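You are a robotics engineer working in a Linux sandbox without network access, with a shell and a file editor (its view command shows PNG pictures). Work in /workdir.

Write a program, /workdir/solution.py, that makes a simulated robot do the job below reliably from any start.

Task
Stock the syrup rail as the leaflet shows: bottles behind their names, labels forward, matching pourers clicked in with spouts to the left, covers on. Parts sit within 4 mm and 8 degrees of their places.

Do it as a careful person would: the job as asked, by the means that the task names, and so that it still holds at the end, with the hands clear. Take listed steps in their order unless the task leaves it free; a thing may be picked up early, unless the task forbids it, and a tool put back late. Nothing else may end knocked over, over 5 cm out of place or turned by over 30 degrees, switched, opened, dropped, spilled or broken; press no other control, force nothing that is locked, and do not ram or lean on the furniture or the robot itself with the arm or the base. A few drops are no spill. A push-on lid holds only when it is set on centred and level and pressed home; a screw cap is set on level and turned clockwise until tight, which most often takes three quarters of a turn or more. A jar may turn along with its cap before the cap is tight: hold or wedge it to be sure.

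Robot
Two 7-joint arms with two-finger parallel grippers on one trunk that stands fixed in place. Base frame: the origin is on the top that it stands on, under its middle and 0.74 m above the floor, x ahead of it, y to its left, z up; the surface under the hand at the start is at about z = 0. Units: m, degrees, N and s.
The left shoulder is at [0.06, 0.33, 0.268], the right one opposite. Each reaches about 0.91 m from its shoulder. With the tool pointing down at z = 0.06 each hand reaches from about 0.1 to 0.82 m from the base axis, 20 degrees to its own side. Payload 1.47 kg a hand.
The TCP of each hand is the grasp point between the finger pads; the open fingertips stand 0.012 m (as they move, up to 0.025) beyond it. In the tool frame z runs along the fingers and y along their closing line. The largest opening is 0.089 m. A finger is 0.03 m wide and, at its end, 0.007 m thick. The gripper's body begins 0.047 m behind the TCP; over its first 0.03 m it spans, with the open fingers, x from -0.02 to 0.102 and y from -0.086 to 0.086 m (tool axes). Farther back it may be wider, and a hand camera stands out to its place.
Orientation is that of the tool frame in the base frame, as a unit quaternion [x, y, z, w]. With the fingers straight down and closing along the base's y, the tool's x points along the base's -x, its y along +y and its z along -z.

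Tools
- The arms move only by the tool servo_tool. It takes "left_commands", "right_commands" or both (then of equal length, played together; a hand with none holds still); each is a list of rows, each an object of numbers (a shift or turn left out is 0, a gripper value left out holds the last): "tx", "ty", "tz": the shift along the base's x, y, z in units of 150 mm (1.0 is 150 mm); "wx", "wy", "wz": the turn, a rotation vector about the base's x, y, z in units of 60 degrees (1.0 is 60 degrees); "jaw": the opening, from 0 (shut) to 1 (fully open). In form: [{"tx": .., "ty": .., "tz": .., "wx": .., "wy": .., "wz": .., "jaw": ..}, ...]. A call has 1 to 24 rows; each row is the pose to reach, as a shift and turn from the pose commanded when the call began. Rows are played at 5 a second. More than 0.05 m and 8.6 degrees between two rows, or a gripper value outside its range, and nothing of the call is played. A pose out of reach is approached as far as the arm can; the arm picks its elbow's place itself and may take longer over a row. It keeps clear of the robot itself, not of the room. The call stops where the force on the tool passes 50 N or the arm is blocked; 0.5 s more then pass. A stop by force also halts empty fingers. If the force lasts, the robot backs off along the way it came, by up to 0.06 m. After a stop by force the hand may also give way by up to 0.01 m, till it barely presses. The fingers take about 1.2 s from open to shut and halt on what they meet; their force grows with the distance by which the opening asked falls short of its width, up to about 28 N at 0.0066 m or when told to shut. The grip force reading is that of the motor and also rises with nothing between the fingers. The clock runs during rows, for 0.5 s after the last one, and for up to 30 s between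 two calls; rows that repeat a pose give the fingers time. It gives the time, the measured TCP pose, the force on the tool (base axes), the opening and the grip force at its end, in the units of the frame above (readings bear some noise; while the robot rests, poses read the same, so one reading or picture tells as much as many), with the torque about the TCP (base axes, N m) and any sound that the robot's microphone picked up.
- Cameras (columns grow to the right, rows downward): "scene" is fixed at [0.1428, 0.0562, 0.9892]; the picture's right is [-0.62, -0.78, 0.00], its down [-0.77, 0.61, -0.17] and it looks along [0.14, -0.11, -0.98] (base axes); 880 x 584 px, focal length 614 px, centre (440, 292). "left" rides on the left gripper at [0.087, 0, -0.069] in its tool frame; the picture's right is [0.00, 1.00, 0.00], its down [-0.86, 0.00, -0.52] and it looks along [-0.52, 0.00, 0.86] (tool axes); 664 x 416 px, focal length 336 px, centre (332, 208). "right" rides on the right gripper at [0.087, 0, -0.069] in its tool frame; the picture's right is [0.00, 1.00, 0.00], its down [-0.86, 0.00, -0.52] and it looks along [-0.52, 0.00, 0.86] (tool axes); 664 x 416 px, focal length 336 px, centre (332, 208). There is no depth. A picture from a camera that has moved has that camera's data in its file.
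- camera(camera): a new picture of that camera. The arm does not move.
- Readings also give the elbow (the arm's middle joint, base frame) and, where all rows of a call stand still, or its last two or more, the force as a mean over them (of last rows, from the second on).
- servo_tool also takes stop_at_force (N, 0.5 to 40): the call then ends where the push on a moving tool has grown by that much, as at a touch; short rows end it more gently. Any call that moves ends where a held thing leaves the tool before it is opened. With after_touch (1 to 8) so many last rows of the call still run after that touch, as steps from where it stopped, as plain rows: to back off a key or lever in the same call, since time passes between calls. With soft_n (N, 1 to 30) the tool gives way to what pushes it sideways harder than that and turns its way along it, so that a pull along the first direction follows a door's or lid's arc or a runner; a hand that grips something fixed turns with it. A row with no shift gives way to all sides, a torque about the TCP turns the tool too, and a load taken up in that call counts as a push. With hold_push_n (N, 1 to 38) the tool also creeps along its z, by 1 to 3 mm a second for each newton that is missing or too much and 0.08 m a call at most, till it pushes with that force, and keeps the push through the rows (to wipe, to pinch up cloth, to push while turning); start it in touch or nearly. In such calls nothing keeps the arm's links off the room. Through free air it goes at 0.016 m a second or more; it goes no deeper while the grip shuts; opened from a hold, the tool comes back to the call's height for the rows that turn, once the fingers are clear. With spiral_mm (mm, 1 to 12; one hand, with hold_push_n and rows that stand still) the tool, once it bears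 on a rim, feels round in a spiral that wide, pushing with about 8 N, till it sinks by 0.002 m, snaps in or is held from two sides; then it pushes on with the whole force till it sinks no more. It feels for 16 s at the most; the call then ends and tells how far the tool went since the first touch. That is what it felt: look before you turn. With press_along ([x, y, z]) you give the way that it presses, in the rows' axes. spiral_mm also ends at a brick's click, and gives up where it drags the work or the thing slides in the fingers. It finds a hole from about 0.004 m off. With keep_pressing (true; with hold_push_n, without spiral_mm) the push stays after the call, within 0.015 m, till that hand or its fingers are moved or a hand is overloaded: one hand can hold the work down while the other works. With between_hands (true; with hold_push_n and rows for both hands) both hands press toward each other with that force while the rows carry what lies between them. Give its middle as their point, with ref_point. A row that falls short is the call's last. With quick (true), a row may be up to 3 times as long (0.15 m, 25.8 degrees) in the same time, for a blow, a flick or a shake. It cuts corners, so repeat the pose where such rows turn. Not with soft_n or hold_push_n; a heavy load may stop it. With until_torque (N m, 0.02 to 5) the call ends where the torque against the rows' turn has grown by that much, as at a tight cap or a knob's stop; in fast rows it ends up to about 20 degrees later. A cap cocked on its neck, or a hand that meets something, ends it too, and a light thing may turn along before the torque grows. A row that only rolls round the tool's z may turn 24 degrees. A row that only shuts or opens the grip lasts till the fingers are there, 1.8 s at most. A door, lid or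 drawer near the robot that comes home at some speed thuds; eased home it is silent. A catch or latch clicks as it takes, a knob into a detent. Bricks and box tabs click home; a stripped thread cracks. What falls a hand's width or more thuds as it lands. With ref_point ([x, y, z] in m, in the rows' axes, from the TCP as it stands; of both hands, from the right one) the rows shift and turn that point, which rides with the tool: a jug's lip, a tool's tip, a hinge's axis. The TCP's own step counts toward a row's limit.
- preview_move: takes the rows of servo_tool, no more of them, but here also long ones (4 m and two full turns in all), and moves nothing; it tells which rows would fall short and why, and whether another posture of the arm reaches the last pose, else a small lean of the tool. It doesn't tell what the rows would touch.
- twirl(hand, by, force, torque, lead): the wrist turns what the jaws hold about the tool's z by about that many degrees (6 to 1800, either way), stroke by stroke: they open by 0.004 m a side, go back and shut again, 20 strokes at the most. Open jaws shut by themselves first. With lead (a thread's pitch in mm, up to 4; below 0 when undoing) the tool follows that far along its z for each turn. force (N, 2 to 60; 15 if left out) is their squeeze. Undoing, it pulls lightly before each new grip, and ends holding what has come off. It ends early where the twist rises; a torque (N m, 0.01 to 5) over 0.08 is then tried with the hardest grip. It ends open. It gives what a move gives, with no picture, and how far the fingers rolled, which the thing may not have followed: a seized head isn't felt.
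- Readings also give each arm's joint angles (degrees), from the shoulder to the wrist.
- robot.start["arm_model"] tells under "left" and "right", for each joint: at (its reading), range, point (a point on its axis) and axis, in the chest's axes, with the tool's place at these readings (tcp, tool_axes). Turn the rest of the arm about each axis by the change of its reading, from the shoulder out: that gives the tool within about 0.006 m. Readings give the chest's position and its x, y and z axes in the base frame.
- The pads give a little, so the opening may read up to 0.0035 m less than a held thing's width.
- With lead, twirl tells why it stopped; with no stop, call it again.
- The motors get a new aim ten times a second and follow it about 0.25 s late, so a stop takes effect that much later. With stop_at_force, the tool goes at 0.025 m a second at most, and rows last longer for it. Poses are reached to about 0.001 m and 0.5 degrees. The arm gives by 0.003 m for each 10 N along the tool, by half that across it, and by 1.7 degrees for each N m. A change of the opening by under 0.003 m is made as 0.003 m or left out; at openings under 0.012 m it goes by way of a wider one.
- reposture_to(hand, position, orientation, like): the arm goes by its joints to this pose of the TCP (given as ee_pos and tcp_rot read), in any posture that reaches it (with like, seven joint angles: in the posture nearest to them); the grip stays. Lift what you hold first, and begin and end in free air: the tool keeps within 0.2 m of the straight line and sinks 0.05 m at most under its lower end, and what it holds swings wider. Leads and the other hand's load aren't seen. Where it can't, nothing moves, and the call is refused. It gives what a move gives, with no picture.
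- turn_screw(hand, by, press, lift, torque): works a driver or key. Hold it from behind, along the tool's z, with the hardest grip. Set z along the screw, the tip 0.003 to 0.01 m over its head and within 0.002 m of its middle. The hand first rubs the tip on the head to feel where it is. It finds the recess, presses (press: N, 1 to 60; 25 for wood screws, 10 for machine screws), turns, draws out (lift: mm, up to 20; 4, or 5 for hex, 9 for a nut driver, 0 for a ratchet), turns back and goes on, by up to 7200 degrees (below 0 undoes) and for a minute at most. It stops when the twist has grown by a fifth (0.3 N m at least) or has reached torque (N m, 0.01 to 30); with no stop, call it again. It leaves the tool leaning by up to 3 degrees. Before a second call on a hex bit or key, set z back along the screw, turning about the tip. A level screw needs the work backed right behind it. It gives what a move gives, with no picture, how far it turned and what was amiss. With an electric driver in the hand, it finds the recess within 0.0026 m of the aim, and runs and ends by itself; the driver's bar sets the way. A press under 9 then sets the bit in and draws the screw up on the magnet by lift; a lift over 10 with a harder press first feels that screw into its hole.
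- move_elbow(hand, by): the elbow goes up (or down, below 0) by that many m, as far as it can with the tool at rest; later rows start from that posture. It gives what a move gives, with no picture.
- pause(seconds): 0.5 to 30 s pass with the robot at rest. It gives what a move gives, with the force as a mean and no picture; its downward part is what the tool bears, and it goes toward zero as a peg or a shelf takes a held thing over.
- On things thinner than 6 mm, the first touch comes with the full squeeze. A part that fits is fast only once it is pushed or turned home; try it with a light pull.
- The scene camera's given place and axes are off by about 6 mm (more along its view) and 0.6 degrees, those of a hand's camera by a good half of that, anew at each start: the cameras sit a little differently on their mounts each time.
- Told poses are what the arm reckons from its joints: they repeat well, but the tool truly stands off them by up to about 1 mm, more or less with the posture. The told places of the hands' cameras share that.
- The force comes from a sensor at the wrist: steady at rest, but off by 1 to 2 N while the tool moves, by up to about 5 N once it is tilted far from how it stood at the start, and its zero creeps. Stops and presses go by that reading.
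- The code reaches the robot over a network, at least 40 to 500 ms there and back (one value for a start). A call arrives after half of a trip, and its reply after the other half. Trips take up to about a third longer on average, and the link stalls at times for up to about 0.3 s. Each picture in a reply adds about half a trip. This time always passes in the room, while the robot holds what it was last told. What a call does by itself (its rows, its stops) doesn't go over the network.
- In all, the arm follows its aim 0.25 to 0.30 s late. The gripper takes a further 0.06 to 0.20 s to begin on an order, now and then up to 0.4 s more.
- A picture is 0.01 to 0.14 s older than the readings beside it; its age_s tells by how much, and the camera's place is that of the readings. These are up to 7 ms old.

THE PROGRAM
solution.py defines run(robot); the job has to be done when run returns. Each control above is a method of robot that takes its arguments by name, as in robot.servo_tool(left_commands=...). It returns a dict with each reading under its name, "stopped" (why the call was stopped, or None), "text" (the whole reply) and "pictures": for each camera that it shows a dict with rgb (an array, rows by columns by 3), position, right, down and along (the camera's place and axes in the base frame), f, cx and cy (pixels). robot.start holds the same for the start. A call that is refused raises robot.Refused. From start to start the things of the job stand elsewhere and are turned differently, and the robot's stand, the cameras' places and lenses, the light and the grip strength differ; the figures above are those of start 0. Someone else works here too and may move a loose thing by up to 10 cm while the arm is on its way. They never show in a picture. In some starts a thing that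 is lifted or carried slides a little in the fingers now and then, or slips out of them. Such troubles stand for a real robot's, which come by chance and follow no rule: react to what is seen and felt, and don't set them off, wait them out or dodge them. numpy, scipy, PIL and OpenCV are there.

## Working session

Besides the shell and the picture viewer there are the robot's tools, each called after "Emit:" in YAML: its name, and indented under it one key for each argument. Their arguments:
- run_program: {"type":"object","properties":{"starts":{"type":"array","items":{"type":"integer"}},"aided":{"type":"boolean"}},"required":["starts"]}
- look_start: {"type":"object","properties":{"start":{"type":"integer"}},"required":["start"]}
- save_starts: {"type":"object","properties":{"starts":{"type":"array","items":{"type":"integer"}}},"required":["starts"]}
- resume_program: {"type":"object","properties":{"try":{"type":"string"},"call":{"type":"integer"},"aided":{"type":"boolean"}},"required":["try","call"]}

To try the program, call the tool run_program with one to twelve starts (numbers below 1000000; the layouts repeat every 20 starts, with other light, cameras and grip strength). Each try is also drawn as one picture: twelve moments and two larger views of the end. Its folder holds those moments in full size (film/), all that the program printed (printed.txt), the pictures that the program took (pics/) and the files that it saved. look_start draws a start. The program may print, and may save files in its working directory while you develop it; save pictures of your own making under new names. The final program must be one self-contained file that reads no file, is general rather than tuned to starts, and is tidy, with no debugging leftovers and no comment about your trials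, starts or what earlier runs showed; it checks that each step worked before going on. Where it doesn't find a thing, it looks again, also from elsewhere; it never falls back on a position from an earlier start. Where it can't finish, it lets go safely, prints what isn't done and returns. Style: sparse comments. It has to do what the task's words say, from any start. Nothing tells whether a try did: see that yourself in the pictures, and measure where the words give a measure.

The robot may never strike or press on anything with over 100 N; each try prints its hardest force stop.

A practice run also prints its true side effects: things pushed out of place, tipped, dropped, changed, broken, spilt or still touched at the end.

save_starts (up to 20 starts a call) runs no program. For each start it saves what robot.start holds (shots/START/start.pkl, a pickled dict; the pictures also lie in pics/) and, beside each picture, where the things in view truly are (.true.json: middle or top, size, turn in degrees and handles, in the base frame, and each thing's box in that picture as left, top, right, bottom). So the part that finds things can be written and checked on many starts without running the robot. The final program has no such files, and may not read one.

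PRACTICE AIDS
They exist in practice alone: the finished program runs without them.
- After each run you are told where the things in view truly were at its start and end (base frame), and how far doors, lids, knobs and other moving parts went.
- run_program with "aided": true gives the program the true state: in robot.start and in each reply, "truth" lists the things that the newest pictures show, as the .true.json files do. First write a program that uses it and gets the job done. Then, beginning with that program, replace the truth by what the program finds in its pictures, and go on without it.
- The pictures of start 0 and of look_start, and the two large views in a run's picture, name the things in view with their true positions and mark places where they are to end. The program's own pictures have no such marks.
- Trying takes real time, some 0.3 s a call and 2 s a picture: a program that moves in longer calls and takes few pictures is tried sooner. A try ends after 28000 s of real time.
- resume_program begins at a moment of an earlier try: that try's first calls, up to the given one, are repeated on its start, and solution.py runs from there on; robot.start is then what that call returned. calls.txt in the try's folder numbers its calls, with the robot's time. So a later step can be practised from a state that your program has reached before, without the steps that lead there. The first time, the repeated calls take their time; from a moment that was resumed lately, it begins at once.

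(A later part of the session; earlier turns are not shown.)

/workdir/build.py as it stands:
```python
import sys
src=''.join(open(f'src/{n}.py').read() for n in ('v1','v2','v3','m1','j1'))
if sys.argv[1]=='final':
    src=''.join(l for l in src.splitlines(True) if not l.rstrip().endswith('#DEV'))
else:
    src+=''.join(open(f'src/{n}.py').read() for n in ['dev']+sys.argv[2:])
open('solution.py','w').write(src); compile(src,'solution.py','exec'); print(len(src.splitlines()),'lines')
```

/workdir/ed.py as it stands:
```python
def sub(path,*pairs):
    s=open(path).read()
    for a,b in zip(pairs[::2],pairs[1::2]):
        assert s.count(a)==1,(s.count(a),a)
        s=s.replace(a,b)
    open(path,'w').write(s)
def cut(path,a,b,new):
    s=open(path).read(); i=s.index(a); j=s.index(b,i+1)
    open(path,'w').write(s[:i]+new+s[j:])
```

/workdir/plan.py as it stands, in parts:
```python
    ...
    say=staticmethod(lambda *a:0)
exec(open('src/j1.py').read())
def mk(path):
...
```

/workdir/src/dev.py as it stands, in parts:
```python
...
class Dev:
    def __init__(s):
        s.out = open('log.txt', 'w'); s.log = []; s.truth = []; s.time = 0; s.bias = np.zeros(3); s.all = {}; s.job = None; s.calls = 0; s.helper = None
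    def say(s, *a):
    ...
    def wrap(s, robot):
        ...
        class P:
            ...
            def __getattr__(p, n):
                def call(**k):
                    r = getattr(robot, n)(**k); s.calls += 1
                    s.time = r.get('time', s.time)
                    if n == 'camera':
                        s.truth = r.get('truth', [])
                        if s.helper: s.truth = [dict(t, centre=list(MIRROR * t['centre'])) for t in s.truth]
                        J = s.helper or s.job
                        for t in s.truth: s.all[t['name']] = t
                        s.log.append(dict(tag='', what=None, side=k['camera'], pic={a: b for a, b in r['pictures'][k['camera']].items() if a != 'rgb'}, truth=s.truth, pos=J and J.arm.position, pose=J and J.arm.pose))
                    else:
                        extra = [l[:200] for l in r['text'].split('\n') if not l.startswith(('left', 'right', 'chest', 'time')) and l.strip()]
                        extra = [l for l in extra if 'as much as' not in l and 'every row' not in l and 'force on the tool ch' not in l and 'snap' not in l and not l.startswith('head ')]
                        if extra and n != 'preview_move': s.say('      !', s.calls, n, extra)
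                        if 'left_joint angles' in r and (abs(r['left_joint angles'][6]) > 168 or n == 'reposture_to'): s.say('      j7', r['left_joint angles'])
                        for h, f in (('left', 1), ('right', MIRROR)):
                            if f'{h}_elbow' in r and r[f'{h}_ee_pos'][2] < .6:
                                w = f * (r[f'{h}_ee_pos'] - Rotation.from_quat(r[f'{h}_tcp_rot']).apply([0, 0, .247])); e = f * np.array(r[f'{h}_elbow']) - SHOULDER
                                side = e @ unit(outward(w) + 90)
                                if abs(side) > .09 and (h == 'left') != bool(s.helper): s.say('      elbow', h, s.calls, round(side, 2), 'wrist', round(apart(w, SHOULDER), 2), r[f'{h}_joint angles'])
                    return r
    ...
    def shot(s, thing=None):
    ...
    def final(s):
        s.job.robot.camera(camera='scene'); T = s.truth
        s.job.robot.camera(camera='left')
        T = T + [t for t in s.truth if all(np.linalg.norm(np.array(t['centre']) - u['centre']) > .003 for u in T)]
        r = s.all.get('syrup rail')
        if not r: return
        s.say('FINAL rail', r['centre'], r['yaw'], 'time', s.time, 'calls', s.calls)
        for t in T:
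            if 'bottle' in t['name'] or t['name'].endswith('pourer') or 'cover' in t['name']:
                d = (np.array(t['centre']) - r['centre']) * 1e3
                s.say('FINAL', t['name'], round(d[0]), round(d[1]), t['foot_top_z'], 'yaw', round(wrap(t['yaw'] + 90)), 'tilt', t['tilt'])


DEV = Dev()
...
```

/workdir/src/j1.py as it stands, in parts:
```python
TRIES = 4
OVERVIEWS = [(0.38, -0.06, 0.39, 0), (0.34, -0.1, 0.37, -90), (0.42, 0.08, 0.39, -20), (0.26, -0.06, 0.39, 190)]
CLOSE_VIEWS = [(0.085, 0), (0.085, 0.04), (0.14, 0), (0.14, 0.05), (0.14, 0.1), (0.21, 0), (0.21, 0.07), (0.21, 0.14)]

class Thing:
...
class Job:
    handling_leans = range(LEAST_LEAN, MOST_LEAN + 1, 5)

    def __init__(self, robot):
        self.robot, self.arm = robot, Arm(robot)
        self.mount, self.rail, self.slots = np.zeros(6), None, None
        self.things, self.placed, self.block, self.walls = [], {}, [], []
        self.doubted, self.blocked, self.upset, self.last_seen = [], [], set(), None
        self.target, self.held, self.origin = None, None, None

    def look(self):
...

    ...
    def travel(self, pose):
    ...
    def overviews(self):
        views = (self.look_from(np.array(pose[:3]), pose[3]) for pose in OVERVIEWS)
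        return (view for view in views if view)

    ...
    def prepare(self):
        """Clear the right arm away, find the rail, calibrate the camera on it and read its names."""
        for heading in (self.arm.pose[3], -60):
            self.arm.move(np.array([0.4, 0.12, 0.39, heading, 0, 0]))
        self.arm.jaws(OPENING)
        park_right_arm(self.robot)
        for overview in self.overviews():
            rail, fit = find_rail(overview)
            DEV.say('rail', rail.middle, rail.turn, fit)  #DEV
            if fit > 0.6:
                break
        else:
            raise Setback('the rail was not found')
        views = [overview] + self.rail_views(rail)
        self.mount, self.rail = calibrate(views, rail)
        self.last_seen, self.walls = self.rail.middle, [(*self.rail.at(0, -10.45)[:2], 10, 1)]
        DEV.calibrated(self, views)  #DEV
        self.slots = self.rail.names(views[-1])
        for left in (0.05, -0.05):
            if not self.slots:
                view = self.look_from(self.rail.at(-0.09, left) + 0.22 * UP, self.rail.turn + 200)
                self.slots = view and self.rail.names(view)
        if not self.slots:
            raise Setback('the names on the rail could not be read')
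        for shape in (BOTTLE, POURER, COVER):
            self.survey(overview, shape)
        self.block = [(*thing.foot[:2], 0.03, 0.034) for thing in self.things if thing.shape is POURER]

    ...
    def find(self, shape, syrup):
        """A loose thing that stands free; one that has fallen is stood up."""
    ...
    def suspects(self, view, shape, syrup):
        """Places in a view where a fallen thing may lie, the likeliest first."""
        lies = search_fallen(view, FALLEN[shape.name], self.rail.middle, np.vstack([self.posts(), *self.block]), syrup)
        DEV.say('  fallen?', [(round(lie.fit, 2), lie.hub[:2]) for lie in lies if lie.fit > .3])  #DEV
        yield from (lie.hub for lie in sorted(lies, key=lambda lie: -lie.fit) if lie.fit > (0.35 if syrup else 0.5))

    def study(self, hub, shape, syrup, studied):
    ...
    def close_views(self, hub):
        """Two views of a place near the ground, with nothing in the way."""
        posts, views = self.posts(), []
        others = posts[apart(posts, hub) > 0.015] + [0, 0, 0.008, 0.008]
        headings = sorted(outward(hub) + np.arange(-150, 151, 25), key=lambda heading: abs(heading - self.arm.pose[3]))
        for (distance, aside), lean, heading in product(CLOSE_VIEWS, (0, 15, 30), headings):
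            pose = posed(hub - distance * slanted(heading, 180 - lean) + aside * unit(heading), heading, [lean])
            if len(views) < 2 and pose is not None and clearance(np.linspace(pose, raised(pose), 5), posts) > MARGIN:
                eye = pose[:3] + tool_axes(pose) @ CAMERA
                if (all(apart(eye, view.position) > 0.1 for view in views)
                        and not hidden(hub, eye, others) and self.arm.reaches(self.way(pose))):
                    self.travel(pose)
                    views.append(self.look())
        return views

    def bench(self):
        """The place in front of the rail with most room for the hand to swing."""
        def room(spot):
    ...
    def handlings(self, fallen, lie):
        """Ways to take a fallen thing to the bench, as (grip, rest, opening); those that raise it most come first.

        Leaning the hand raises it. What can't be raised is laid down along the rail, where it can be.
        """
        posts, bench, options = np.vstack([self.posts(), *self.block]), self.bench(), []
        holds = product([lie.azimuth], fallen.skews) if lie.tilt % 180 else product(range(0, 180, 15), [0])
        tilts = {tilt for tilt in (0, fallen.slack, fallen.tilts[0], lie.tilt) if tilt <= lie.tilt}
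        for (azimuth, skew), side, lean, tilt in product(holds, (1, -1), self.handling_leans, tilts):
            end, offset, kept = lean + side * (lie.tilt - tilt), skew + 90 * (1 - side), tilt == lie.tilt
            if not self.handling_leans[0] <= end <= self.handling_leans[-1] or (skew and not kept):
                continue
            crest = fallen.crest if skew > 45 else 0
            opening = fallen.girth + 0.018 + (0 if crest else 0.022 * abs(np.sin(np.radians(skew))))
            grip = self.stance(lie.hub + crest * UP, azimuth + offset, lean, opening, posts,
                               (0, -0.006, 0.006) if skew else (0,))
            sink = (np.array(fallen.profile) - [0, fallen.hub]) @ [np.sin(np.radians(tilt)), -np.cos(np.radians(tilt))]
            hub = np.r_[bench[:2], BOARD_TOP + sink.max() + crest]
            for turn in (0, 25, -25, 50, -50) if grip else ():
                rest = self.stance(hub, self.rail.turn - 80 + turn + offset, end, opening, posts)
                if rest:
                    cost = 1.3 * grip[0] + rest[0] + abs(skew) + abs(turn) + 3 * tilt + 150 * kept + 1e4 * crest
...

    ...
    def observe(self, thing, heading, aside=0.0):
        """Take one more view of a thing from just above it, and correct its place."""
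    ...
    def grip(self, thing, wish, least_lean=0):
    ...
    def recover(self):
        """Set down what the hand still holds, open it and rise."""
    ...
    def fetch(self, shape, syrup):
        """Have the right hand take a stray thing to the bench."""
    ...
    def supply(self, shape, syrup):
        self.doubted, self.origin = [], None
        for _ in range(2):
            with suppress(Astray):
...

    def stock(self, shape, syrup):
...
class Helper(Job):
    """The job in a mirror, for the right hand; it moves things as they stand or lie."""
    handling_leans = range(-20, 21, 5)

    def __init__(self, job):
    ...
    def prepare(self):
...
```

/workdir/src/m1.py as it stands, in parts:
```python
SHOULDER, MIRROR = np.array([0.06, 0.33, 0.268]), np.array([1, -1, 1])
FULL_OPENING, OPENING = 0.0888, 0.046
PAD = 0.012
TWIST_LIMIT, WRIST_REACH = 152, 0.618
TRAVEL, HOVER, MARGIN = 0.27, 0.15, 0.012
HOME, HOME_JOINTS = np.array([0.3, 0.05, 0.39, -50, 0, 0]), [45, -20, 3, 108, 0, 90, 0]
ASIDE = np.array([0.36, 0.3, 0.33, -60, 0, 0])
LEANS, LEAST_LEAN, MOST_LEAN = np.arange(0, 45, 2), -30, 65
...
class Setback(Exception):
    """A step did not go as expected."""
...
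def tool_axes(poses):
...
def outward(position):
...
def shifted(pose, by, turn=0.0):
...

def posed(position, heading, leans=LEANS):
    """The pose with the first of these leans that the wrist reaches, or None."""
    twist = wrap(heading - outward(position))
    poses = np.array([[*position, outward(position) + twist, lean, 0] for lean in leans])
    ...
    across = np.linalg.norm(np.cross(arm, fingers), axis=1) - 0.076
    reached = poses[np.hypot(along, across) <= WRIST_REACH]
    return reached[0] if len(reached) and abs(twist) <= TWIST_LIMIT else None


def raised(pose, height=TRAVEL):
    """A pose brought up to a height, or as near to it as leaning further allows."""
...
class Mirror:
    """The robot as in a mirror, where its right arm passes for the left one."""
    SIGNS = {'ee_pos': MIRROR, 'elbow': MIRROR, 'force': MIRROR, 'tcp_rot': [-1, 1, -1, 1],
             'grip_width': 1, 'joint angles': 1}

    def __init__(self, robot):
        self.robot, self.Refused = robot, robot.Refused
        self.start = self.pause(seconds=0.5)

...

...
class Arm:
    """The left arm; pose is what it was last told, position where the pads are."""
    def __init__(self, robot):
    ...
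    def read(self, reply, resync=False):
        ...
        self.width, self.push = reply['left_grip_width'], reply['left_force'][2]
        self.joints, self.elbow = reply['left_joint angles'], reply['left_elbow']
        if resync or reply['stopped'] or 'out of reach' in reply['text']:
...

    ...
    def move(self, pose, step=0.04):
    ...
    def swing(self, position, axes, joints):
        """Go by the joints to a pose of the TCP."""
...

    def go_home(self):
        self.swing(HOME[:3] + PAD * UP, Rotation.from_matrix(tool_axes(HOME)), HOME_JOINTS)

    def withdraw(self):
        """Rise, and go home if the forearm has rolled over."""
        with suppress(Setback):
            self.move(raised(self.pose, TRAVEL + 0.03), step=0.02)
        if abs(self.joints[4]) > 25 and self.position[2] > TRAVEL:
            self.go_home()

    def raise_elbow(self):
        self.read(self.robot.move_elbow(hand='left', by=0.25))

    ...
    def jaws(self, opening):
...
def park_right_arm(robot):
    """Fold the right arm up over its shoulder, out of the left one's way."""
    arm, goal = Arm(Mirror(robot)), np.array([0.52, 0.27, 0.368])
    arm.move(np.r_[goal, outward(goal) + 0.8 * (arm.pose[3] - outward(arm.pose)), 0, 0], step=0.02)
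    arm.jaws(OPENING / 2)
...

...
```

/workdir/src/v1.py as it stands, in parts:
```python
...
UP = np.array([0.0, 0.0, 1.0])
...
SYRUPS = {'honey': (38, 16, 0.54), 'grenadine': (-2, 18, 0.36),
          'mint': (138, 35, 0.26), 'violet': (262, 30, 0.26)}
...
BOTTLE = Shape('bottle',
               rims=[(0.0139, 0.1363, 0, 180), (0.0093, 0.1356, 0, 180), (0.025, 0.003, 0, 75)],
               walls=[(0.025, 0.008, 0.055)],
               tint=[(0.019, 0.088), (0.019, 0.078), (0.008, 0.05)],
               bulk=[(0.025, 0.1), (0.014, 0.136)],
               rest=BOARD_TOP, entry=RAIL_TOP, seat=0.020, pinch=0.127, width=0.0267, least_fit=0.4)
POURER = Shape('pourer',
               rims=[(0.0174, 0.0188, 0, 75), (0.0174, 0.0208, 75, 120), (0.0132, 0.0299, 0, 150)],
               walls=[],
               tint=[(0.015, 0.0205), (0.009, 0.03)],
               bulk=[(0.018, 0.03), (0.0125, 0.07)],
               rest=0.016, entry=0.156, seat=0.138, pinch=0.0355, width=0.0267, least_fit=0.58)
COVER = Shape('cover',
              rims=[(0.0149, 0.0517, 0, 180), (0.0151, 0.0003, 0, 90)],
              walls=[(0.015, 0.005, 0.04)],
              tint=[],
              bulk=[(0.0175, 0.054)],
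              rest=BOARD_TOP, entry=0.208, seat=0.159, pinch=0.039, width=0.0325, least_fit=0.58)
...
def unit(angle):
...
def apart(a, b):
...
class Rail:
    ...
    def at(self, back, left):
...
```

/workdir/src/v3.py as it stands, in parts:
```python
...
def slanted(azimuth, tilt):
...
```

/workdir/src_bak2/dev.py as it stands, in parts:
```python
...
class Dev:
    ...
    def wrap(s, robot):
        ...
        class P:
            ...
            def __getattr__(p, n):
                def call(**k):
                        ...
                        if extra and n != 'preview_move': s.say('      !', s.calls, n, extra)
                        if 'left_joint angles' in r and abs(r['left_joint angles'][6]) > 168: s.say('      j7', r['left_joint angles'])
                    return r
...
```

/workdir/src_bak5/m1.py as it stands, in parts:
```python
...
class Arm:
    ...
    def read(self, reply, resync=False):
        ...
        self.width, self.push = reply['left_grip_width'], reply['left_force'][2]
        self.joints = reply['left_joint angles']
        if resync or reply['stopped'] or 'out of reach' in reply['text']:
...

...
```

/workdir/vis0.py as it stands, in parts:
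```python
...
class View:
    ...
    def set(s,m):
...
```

```bash
cd /workdir && cat > e.py <<'E'
from ed import *
sub('src/m1.py',"arm.move(np.r_[goal, outward(goal) + 0.8 * (arm.pose[3] - outward(arm.pose)), 0, 0], step=0.02)",
"arm.move(np.r_[goal, arm.pose[3] + outward(goal) - outward(arm.pose), 0, 0], step=0.02)",
'''HOME, HOME_JOINTS = np.array([0.3, 0.05, 0.39, -50, 0, 0]), [45, -20, 3, 108, 0, 90, 0]
''','''# Home poses with their joints; the right elbow stays inward, clear of the wall.
LEFT_HOME = np.array([0.3, 0.05, 0.39, -50, 0, 0]), [45, -20, 3, 108, 0, 90, 0]
RIGHT_HOME = np.array([0.45, 0.2, 0.38, -20, 0, 0]), [-50, -23, 53, 102, 18, 92, -18]
''',
'''def posed(position, heading, leans=LEANS):
    """The pose with the first of these leans that the wrist reaches, or None."""
''','''def posed(position, heading, leans=LEANS, nearest=0.2):
    """The pose with the first of these leans that the wrist reaches, or None.

    A wrist too near the shoulder would swing the elbow out into the room.
    """
''',
"reached = poses[np.hypot(along, across) <= WRIST_REACH]","reached = poses[(np.hypot(along, across) <= WRIST_REACH) & (np.linalg.norm(arm[:, :2], axis=1) > nearest)]",
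'''    def __init__(self, robot):
        self.robot = robot
        self.read(''','''    def __init__(self, robot, home):
        self.robot, self.home = robot, home
        self.read(''',
"self.joints, self.elbow = reply['left_joint angles'], reply['left_elbow']","self.joints = reply['left_joint angles']",
"""    SIGNS = {'ee_pos': MIRROR, 'elbow': MIRROR, 'force': MIRROR, 'tcp_rot': [-1, 1, -1, 1],
             'grip_width': 1, 'joint angles': 1}
""","""    SIGNS = {'ee_pos': MIRROR, 'force': MIRROR, 'tcp_rot': [-1, 1, -1, 1], 'grip_width': 1, 'joint angles': 1}
""",
"Arm(Mirror(robot)), np","Arm(Mirror(robot), RIGHT_HOME), np")
cut('src/m1.py','    def go_home','    def raise_elbow','''    def go_home(self):
        pose, joints = self.home
        self.swing(pose[:3] + PAD * UP, Rotation.from_matrix(tool_axes(pose)), joints)

    def withdraw(self):
        """Rise and go home, which undoes any drift of the elbow."""
        with suppress(Setback):
            self.move(raised(self.pose, TRAVEL + 0.03), step=0.02)
        if self.position[2] > TRAVEL:
            self.go_home()

''')
sub('src/j1.py',
'''OVERVIEWS = [(0.38, -0.06, 0.39, 0), (0.34, -0.1, 0.37, -90), (0.42, 0.08, 0.39, -20), (0.26, -0.06, 0.39, 190)]
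''','',
'''    handling_leans = range(LEAST_LEAN, MOST_LEAN + 1, 5)
''','''    HOME, HANDLING_LEANS = LEFT_HOME, range(LEAST_LEAN, MOST_LEAN + 1, 5)
    OVERVIEWS = [(0.38, -0.06, 0.39, 0), (0.34, -0.1, 0.37, -90), (0.42, 0.08, 0.39, -20), (0.26, -0.06, 0.39, 190)]
''',
'''    handling_leans = range(-20, 21, 5)
''','''    HOME, HANDLING_LEANS = RIGHT_HOME, range(-20, 21, 5)
    OVERVIEWS = [(0.42, 0.12, 0.39, -20), (0.38, 0.24, 0.39, -90)]
''',
"for pose in OVERVIEWS","for pose in self.OVERVIEWS",
"robot, Arm(robot)","robot, Arm(robot, self.HOME)",
"(1, -1), self.handling_leans,","(1, -1), self.HANDLING_LEANS,",
"if not self.handling_leans[0] <= end <= self.handling_leans[-1] or","if not self.HANDLING_LEANS[0] <= end <= self.HANDLING_LEANS[-1] or",
"self.doubted, self.blocked, self.upset, self.last_seen = [], [], set(), None","self.doubted, self.glimpsed, self.blocked, self.upset, self.last_seen = [], [], [], set(), None",
"self.doubted, self.origin = [], None","self.doubted, self.glimpsed, self.origin = [], [], None",
"(0, -10.45)","(0, -10.44)",
'''            pose = posed(hub - distance * slanted(heading, 180 - lean) + aside * unit(heading), heading, [lean])
''','''            pose = posed(hub - distance * slanted(heading, 180 - lean) + aside * unit(heading), heading, [lean], 0.25)
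''',
'''                    views.append(self.look())
        return views
''','''                    views.append(self.look())
        if views:
            self.arm.withdraw()
        return views
''',
'''        yield from (lie.hub for lie in sorted(lies, key=lambda lie: -lie.fit) if lie.fit > (0.35 if syrup else 0.5))
''','''        before, self.glimpsed = self.glimpsed, self.glimpsed + [lie.hub for lie in lies if lie.fit > 0.42]
        for lie in sorted(lies, key=lambda lie: -lie.fit):
            again = any(apart(lie.hub, hub) < 0.016 for hub in before)
            if lie.fit > (0.35 if syrup else 0.5 if again else 0.68):
                yield lie.hub
''',
'''"""Places in a view where a fallen thing may lie, the likeliest first."""''',
'''"""Places in a view where a fallen thing may lie, the likeliest first; a faint cover must show twice."""''')
sub('src/dev.py',"-10.45","-10.44",
"if abs(side) > .09 and (h == 'left') != bool(s.helper): s.say('      elbow', h, s.calls, round(side, 2), 'wrist', round(apart(w, SHOULDER), 2), r[f'{h}_joint angles'])",
"""e += SHOULDER; s.elb.setdefault(h, []).append([*e, apart(w, SHOULDER)])
                                if (e[1] > .5 or e[2] < .36 and e[0] < .15) if h == 'left' else not .1 < e[1] < .335: s.say('      elbow', h, s.calls, e, 'wrist', round(apart(w, SHOULDER), 2), np.round(r[f'{h}_joint angles']))""",
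"s.helper = None","s.helper = None; s.elb = {}",
"        r = s.all.get('syrup rail')\n","        r = s.all.get('syrup rail')\n        for h, e in s.elb.items(): s.say('ELBOW', h, np.min(e, axis=0), np.max(e, axis=0))\n",
"if 'left_joint angles' in r and (abs(r['left_joint angles'][6]) > 168 or n == 'reposture_to')","if 'left_joint angles' in r and abs(r['left_joint angles'][6]) > 168",
"and not l.startswith('head ')]","and not l.startswith(('head ', 'stops so far', 'hardest press'))]")
E
python3 e.py && python3 build.py dev x_r && cat src/x_cfall.py src/x_drop.py | head -100
```

```text
1666 lines


def drop(job, shape, syrup, spot, height, tilt, rng):
    thing = job.find(shape, syrup)
    job.target = thing
    job.observe(thing, job.arm.pose[3]); job.observe(thing, outward(thing.foot))
    job.grip(thing, outward(thing.foot))
    job.held, job.origin = thing, job.arm.pose
    job.arm.move(shifted(job.arm.pose, 0.025 * UP), step=0.0125)
    pose = np.r_[spot[:2], height + shape.pinch, outward(spot) + rng.uniform(-60, 60), job.arm.pose[4], 0]
    for stop in job.way(pose, margin=0.05): job.arm.move(stop)
    job.arm.move(pose + [0, 0, 0, 0, tilt, 0])
    job.arm.jaws(OPENING); job.arm.jaws(0)
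    DEV.say('DROPPED', shape.name, round(height, 2), round(tilt), 'call', DEV.calls)
    raise Setback('test drop')


def _run(robot):
    job = Job(robot)
    rng = np.random.default_rng(int(robot.start['pictures']['left']['rgb'].sum()))
    job.prepare()
    for shape, syrup in product((BOTTLE, POURER), SYRUPS):
        job.stock(shape, syrup)
    shape = COVER
    for syrup in SYRUPS:
        DEV.step(job, shape, syrup)
        job.doubted, job.origin = [], None
        try:
            drop(job, shape, syrup, job.rail.at(rng.uniform(-.14, -.12), rng.uniform(-.12, .12)), rng.uniform(0.08, 0.22), rng.choice([10, 25]), rng)
        except (Setback, robot.Refused) as s:
            DEV.say('  ', s); job.recover(); DEV.shot(Thing(shape, syrup, 0))
        try:
            job.stock(shape, syrup)
        except Setback as s:
            DEV.say('FAILED', s)
            break
    job.travel(posed(np.array([0.36, 0.3, 0.33]), -60))


def snaps(job, thing, rng):
    job.robot.pause(seconds=2)
    job.arm.move(raised(job.arm.pose))
    near = job.arm.position
    name = {'bottle': f'small {thing.syrup} bottle', 'pourer': f'{PN.get(thing.syrup)} pourer', 'cover': 'dust cover'}[thing.shape.name]
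    v = job.look_from(np.r_[near[:2], 0.33], outward(near) + rng.uniform(-100, 100))
    DEV.log[-1].update(tag='far', shape=thing.shape.name, syrup=thing.syrup, foot=near)
    L = [t for t in DEV.truth if t['name'] == name and not any(apart(t['centre'], o.foot) < 0.006 for o in job.things if o is not thing)]
    if not L:
        DEV.say('LOST'); return
    t = min(L, key=lambda t: apart(t['centre'], near)); c = np.array(t['centre'])
    DEV.log[-1].update(foot=c)
    DEV.say('DROP', name, near, t)
    thing.foot = np.r_[c[:2], 0.012]
    for turn in (-50, 40):
        try:
            job.travel(job.choose(np.r_[c[:2], 0.11 if thing.shape is not BOTTLE else 0.13], outward(c) + turn + rng.uniform(-30, 30), thing))
            job.look(); DEV.log[-1].update(tag='close', shape=thing.shape.name, syrup=thing.syrup, foot=c)
        except Setback as s:
            DEV.say('no close view', s)
    return c


def drop(job, shape, syrup, spot, height, tilt, rng):
    thing = min((t for t in job.things if t.shape is shape and t.syrup == syrup and not getattr(t, 'done', 0)), key=lambda t: t.foot[0])
    thing.done = 1
    job.observe(thing, job.arm.pose[3]); job.observe(thing, outward(thing.foot))
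    job.grip(thing, outward(thing.foot))
    job.held = thing
    job.arm.move(shifted(job.arm.pose, 0.025 * UP), step=0.0125)
    lean = job.arm.pose[4]
    pose = np.r_[spot[:2], max(height + shape.pinch, 0.12), outward(spot) + rng.uniform(-60, 60), lean, 0]
    if shape is BOTTLE:
        job.arm.move(raised(job.arm.pose, 0.3)); job.arm.move(at_height(pose, 0.3)); job.arm.move(pose)
    else:
        job.carry(at_height(pose, 0.28)); 
    job.arm.move(pose + [0, 0, 0, 0, tilt, 0])
    job.arm.jaws(OPENING); job.held = None
    DEV.say('dropping', shape.name, round(height, 2), round(tilt))
    snaps(job, thing, rng)


def _run(robot):
    job = Job(robot)
    rng = np.random.default_rng(int(robot.start['pictures']['left']['rgb'].sum()))
    job.prepare()
    for syrup in SYRUPS:
        job.stock(BOTTLE, syrup)
    spots = [job.rail.at(b + rng.uniform(-.01, .01), l) for b, l in ((-0.12, 0.1), (-0.17, 0.03), (-0.12, -0.05), (-0.15, -0.13), (-0.22, -0.05), (-0.1, -0.2), (-0.2, 0.15), (-0.11, 0.02))]
    spots = [spots[i] for i in rng.permutation(8)]
    list(job.survey(v, s) for v in [job.look_from(job.rail.at(-0.05, -0.15) + 0.27 * UP, -60)] for s in [COVER])
    for (shape, syrup), spot in zip([(POURER, s) for s in SYRUPS] + [(COVER, None)] * 4, spots):
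        try:
            drop(job, shape, syrup, spot, rng.uniform(0.09, 0.24), rng.choice([0, 0, 10, 25]), rng)
        except (Setback, ValueError) as s:
            DEV.say('SETBACK', s); job.arm.jaws(OPENING); job.held = None; job.arm.move(raised(job.arm.pose))
    for v in job.overviews():
        DEV.log[-1].update(tag='over')
```

Emit:
resume_program:
  try: "044_start318244"
  call: 652
  aided: true

```text
start 318244: the program ran to its end; ended at 2336 s after 789 calls; force stops 0; side effects: none; picture: runs/051_start318244/film.png
truly, at the start (base frame, m): small honey bottle middle [0.253, -0.147, 0.08], turned -50.0 degrees; dust cover middle [0.31, -0.365, 0.039], turned -90.0 degrees; small grenadine bottle middle [0.261, -0.23, 0.08], turned -115.0 degrees; dust cover middle [0.322, -0.301, 0.039], turned -90.0 degrees; small mint bottle middle [0.261, 0.02, 0.08], turned -75.0 degrees; dust cover middle [0.38, -0.365, 0.039], turned -90.0 degrees; small violet bottle middle [0.251, -0.063, 0.08], turned -140.0 degrees; dust cover middle [0.392, -0.301, 0.039], turned -90.0 degrees; yellow pourer middle [0.374, 0.13, 0.051], turned -20.0 degrees; red pourer middle [0.316, 0.13, 0.051], turned 110.0 degrees; green pourer middle [0.432, 0.13, 0.051], turned -150.0 degrees; purple pourer middle [0.258, 0.13, 0.051], turned 40.0 degrees; syrup leaflet middle [0.625, -0.105, 0.133], turned -90.0 degrees; syrup rail middle [0.4, -0.105, 0.037], turned -90.0 degrees; pourer block middle [0.345, 0.13, 0.023], turned -90.0 degrees; black prep board middle [0.355, -0.105, 0.006], turned -90.0 degrees
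truly, at the end (base frame, m): small honey bottle middle [0.4, -0.001, 0.088], turned -91.0 degrees; dust cover middle [0.4, -0.14, 0.186], turned -73.0 degrees; small grenadine bottle middle [0.4, -0.071, 0.088], turned -92.0 degrees; dust cover middle [0.4, -0.071, 0.186], turned -72.0 degrees; small mint bottle middle [0.401, -0.141, 0.088], turned -91.0 degrees; dust cover middle [0.4, -0.001, 0.186], turned -69.0 degrees; small violet bottle middle [0.401, -0.211, 0.088], turned -90.0 degrees; dust cover middle [0.033, -0.077, 0.017], turned -59.0 degrees; yellow pourer middle [0.4, -0.001, 0.173], turned -87.0 degrees; red pourer middle [0.4, -0.071, 0.173], turned -89.0 degrees; green pourer middle [0.401, -0.141, 0.173], turned -88.0 degrees; purple pourer middle [0.401, -0.211, 0.173], turned -86.0 degrees; pourer block middle [0.345, 0.13, 0.023], turned -90.0 degrees; syrup rail middle [0.4, -0.105, 0.037], turned -90.0 degrees; black prep board middle [0.355, -0.105, 0.006], turned -90.0 degrees
```

```bash
cd /workdir; cut -c1-150 runs/051_start318244/log.txt | grep -v "survey \[\]\|fallen?\|FINAL" | head -90
```

```text
== cover violet 0 call 0
      elbow left 5 [-0.128  0.546  0.35 ] wrist 0.27 [ 39. -76. -76. 162. -42.  81. -92.]
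    lie #3 c11 fit 0.20 [0.255 0.317 0.032] az -5 tilt 91 true 0 err [-145.351  315.743 -154.333]
    views 1 [ 0.452 -0.362  0.023]
    views 0 [0.143 0.318 0.023]
SETBACK the cover was not found width 0.0456 [   0.26   -0.06    0.39 -170.      0.      0.  ]
    lie #16 c55 fit 0.16 [0.217 0.328 0.03 ] az 178 tilt 91 true 0 err [-183.508  326.987 -155.602]
    lie #18 c63 fit 0.23 [0.366 0.202 0.014] az -1 tilt 91 true 0 err [ -34.164  201.632 -171.506]
      elbow left 65 [-0.127  0.553  0.329] wrist 0.27 [  40.  -82.  -65.  156.  -35.  103. -107.]
      elbow left 68 [-0.094  0.558  0.382] wrist 0.27 [  48.  -75.  -44.  136.  -14.  116. -100.]
    views 1 [0.154 0.321 0.023]
    views 1 [ 0.449 -0.366  0.023]
    lie #23 c88 fit 0.20 [ 0.122 -0.034  0.009] az 176 tilt 91 true 0 err [-278.57   -34.85  -177.499]
    views 0 [ 0.141 -0.518  0.023]
    views 1 [ 0.221 -0.431  0.023]
    views 0 [ 0.081 -0.512  0.023]
    views 1 [ 0.442 -0.45   0.023]
    lie #28 c111 fit 0.11 [ 0.275 -0.38   0.005] az -11 tilt 91 true 91 err [-176.506  -15.518  -23.707]
    views 0 [0.524 0.32  0.023]
SETBACK the cover was not found width 0.0456 [   0.26   -0.06    0.39 -170.      0.      0.  ]
== HELPER 1103.0 call 133
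calib [-0.516  2.873 -1.027] [ 0.211 -0.049 -0.033] bias [0.827 0.086 0.   ] turn -0.11 [0.55, 0.53, 0.57, 0.6] 1118.6
    lie #43 c161 fit 0.45 [0.45  0.365 0.027] az 56 tilt 91 true 91 err [-1.659 -0.829 -1.896]
  right [ 0.45   0.365  0.033 56.141  0.     0.   ] [  0.261   0.065   0.035 -80.112   0.      0.   ] 0.052 1 4
    gripped 0.0315 [0.451 0.365 0.033]
      ! 172 servo_tool ['heard: thud', 'stopped in row 20 (right hand): the held thing left the tool; the commanded pose is now the measured one']
    rested 0.0 [0.262 0.065 0.15 ]
SETBACK stopped in row 20 (right hand): the held thing left the tool; the commanded pose is now the measured one width 0.0464 [  0.262   0.065   0.15 
      elbow right 191 [-0.064  0.372  0.535] wrist 0.31 [  27.  -35.   22.  131.   12.   83. -139.]
SETBACK the cover was not found width 0.0464 [  0.38   0.24   0.39 -90.     0.     0.  ]
      elbow right 209 [0.095 0.338 0.564] wrist 0.4 [ -20.   -3.    5.  140.    0.   43. -125.]
      elbow right 212 [0.095 0.337 0.564] wrist 0.4 [-21.  -3.   6. 140.   0.  43. -50.]
    lie #56 c215 fit 0.20 [0.465 0.422 0.021] az 90 tilt 91 true 0 err [  64.26   281.698 -165.196]
      elbow right 224 [-0.065  0.371  0.535] wrist 0.31 [  27.  -36.   22.  131.   13.   83. -139.]
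      elbow right 231 [-0.068  0.363  0.535] wrist 0.26 [   3.  -35.  -29.  167.   -2.   72. -150.]
    lie #62 c237 fit 0.31 [0.168 0.293 0.022] az -180 tilt 91 true 91 err [134.092 216.23    4.689]
SETBACK the cover was not found width 0.0464 [  0.38   0.24   0.39 -90.     0.     0.  ]
== LEFT AGAIN 1302.3 call 244
    lie #68 c260 fit 0.21 [0.252 0.325 0.023] az 172 tilt 91 true 0 err [-148.11   323.696 -163.051]
    lie #70 c268 fit 0.14 [0.36  0.249 0.032] az 0 tilt 91 true 0 err [ -40.217  247.99  -153.71 ]
    lie #72 c276 fit 0.33 [0.273 0.174 0.025] az -1 tilt 91 true 0 err [-127.639  173.357 -161.202]
    lie #74 c284 fit 0.17 [0.348 0.241 0.04 ] az 174 tilt 91 true 0 err [ -52.47   240.25  -146.244]
      elbow left 286 [-0.13   0.552  0.323] wrist 0.27 [  40.  -84.  -65.  156.  -36.  103. -106.]
      elbow left 288 [-0.098  0.557  0.379] wrist 0.27 [  48.  -75.  -44.  137.  -14.  115. -100.]
    views 1 [0.154 0.323 0.023]
    lie #78 c302 fit 0.25 [ 0.104 -0.035  0.017] az -176 tilt 91 true 91 err [70.464 40.387  0.494]
    lie #80 c310 fit 0.31 [ 0.162 -0.038  0.006] az -176 tilt 76.92696546500869 true 91 err [128.577  36.936 -10.71 ]
    lie #82 c326 fit 0.28 [ 0.167 -0.265  0.037] az -2 tilt 91 true 91 err [ 133.822 -189.852   19.594]
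    views 0 [ 0.137 -0.528  0.023]
    views 1 [ 0.445 -0.459  0.023]
    views 0 [ 0.083 -0.518  0.023]
    views 1 [ 0.224 -0.434  0.023]
    lie #87 c349 fit 0.24 [ 0.299 -0.417  0.041] az -1 tilt 75.46563320089773 true 0 err [-101.273 -279.002 -145.134]
    views 0 [0.526 0.315 0.023]
    lie #93 c370 fit 0.20 [0.154 0.274 0.012] az -8 tilt 75.23831281031546 true 0 err [-245.983  273.469 -173.95 ]
SETBACK the cover was not found width 0.0456 [   0.26   -0.06    0.39 -170.      0.      0.  ]
    lie #99 c388 fit 0.15 [0.199 0.316 0.032] az -178 tilt 91 true 0 err [-201.128  315.082 -154.064]
    lie #101 c396 fit 0.24 [0.361 0.203 0.011] az -1 tilt 91 true 0 err [ -39.862  201.759 -174.74 ]
    lie #103 c404 fit 0.35 [0.27  0.174 0.026] az -178 tilt 91 true 0 err [-130.778  173.03  -159.851]
      elbow left 406 [-0.129  0.553  0.324] wrist 0.27 [  40.  -83.  -65.  156.  -35.  104. -107.]
      elbow left 409 [-0.095  0.559  0.378] wrist 0.27 [  48.  -75.  -44.  137.  -14.  116. -100.]
    views 1 [0.153 0.321 0.023]
    lie #107 c423 fit 0.22 [ 0.124 -0.032  0.016] az 177 tilt 91 true 91 err [90.253 42.891 -1.273]
    lie #109 c431 fit 0.29 [ 0.175 -0.059  0.016] az -88 tilt 91 true 91 err [141.413  16.54   -1.183]
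    views 0 [ 0.142 -0.528  0.023]
    views 1 [ 0.225 -0.434  0.023]
    views 1 [ 0.445 -0.456  0.023]
    views 0 [ 0.082 -0.525  0.023]
    lie #114 c454 fit 0.17 [ 0.3   -0.418  0.035] az -8 tilt 91 true 0 err [-100.441 -280.151 -151.388]
    views 1 [ 0.495 -0.339  0.023]
    views 0 [0.524 0.315 0.023]
      elbow left 472 [-0.066  0.511  0.468] wrist 0.27 [  44.  -53.  -53.  158.  -19.   87. -130.]
      elbow left 474 [-0.065  0.512  0.468] wrist 0.27 [  47.  -56.  -38.  137.   -6.  110. -124.]
    views 1 [0.156 0.285 0.023]
    lie #122 c486 fit 0.22 [0.157 0.273 0.015] az -7 tilt 91 true 0 err [-243.012  272.06  -170.507]
SETBACK the cover was not found width 0.0456 [   0.26   -0.06    0.39 -170.      0.      0.  ]
== HELPER 1767.4 call 495
calib [-1.965  3.838 -0.554] [ 0.341  0.249 -0.265] bias [0.81  0.219 0.   ] turn 0.24 [0.55, 0.54, 0.55, 0.58] 1782.6
      elbow right 517 [0.077 0.077 0.424] wrist 0.29 [-86. -66.  42. 130.  40. 105.  84.]
SETBACK the cover was not found width 0.0464 [  0.38   0.24   0.39 -90.     0.     0.  ]
    lie #141 c551 fit 0.19 [0.344 0.01  0.013] az -180 tilt 91 true 0 err [ -56.732    8.714 -172.915]
    views 0 [ 0.311 -0.163  0.023]
      elbow right 553 [0.05  0.093 0.447] wrist 0.29 [-79. -60.  42. 130.  36. 100.  89.]
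      elbow right 563 [-0.067  0.351  0.537] wrist 0.25 [  -0.  -34.  -25.  167.    0.   72. -152.]
    lie #146 c569 fit 0.33 [0.169 0.293 0.022] az -180 tilt 91 true 91 err [135.093 215.552   4.816]
SETBACK the cover was not found width 0.0464 [  0.38   0.24   0.39 -90.     0.     0.  ]
== LEFT AGAIN 1928.6 call 576
    lie #152 c593 fit 0.28 [0.382 0.203 0.026] az -1 tilt 91 true 0 err [ -18.006  202.378 -159.78 ]
      elbow left 595 [-0.13   0.514  0.405] wrist 0.27 [  33.  -66.  -72.  164.  -34.   74. -100.]
    lie #154 c601 fit 0.16 [0.25  0.322 0.028] az 174 tilt 91 true 0 err [-150.278  320.857 -158.329]
```

```bash
cd /workdir && cat > e.py <<'E'
from ed import *
sub('src/m1.py',"nearest=0.2):","nearest=0.18):",
"    A wrist too near the shoulder","    A hand too near the shoulder",
"""    reached = poses[(np.hypot(along, across) <= WRIST_REACH) & (np.linalg.norm(arm[:, :2], axis=1) > nearest)]
""","""    distance = np.minimum(np.linalg.norm(arm[:, :2], axis=1), apart(position, SHOULDER))
    reached = poses[(np.hypot(along, across) <= WRIST_REACH) & (distance > nearest)]
""")
sub('src/j1.py',
"headings = sorted(outward(hub) + np.arange(-150, 151, 25), key=lambda heading: abs(heading - self.arm.pose[3]))",
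"headings = outward(hub) + np.array(sorted(range(-150, 151, 25), key=lambda twist: abs(abs(twist) - 40)))")
E
python3 e.py; cat > src/x_help.py <<'E'


def drop(job, shape, syrup, spot, height, tilt, rng):
    thing = job.find(shape, syrup)
    job.target = thing
    job.observe(thing, job.arm.pose[3]); job.observe(thing, outward(thing.foot))
    pose = posed(np.r_[spot[:2], height + shape.pinch], outward(spot) + rng.uniform(-25, 25))
    if pose is None: raise Setback('no drop pose')
    job.grip(thing, outward(thing.foot))
    job.held, job.origin = thing, job.arm.pose
    job.arm.move(shifted(job.arm.pose, 0.025 * UP), step=0.0125)
    pose[4] = max(pose[4], job.arm.pose[4] + tilt)
    job.arm.move(raised(job.arm.pose, 0.17)); job.arm.move(raised(pose, 0.17), step=0.025); job.arm.move(pose)
    job.arm.jaws(OPENING); job.held = None; job.arm.move(raised(pose, 0.17)); job.arm.jaws(0); job.held = thing
    DEV.say('DROPPED', shape.name, spot, round(height, 2), round(tilt), 'call', DEV.calls)
    raise Setback('test drop')


def _run(robot):
    job = Job(robot)
    rng = np.random.default_rng(int(robot.start['pictures']['left']['rgb'].sum()))
    job.prepare()
    for shape, syrup in product((BOTTLE, POURER, COVER), SYRUPS):
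        test = (shape.name, syrup) in (('pourer', 'violet'), ('cover', 'grenadine'), ('cover', 'violet'))
        try:
            if test:
                job.doubted, job.origin = [], None
                if syrup == 'violet':
                    spot = job.rail.at(rng.uniform(.05, .07), rng.uniform(-.25, -.22)) if shape is POURER else job.rail.at(rng.uniform(-.1, .05), rng.uniform(-.3, -.24))
                    try:
                        drop(job, shape, syrup, spot, rng.uniform(0.035, 0.05), 32, rng)
                    except (Setback, robot.Refused) as s:
                        DEV.say('  ', s); job.recover(); DEV.shot(Thing(shape, syrup, 0))
                job.fetch(shape, syrup)
            job.stock(shape, syrup)
        except Setback as s:
            DEV.say('FAILED', s)
            break
    job.travel(ASIDE)
E
python3 build.py dev x_help
```

```text
1694 lines
```

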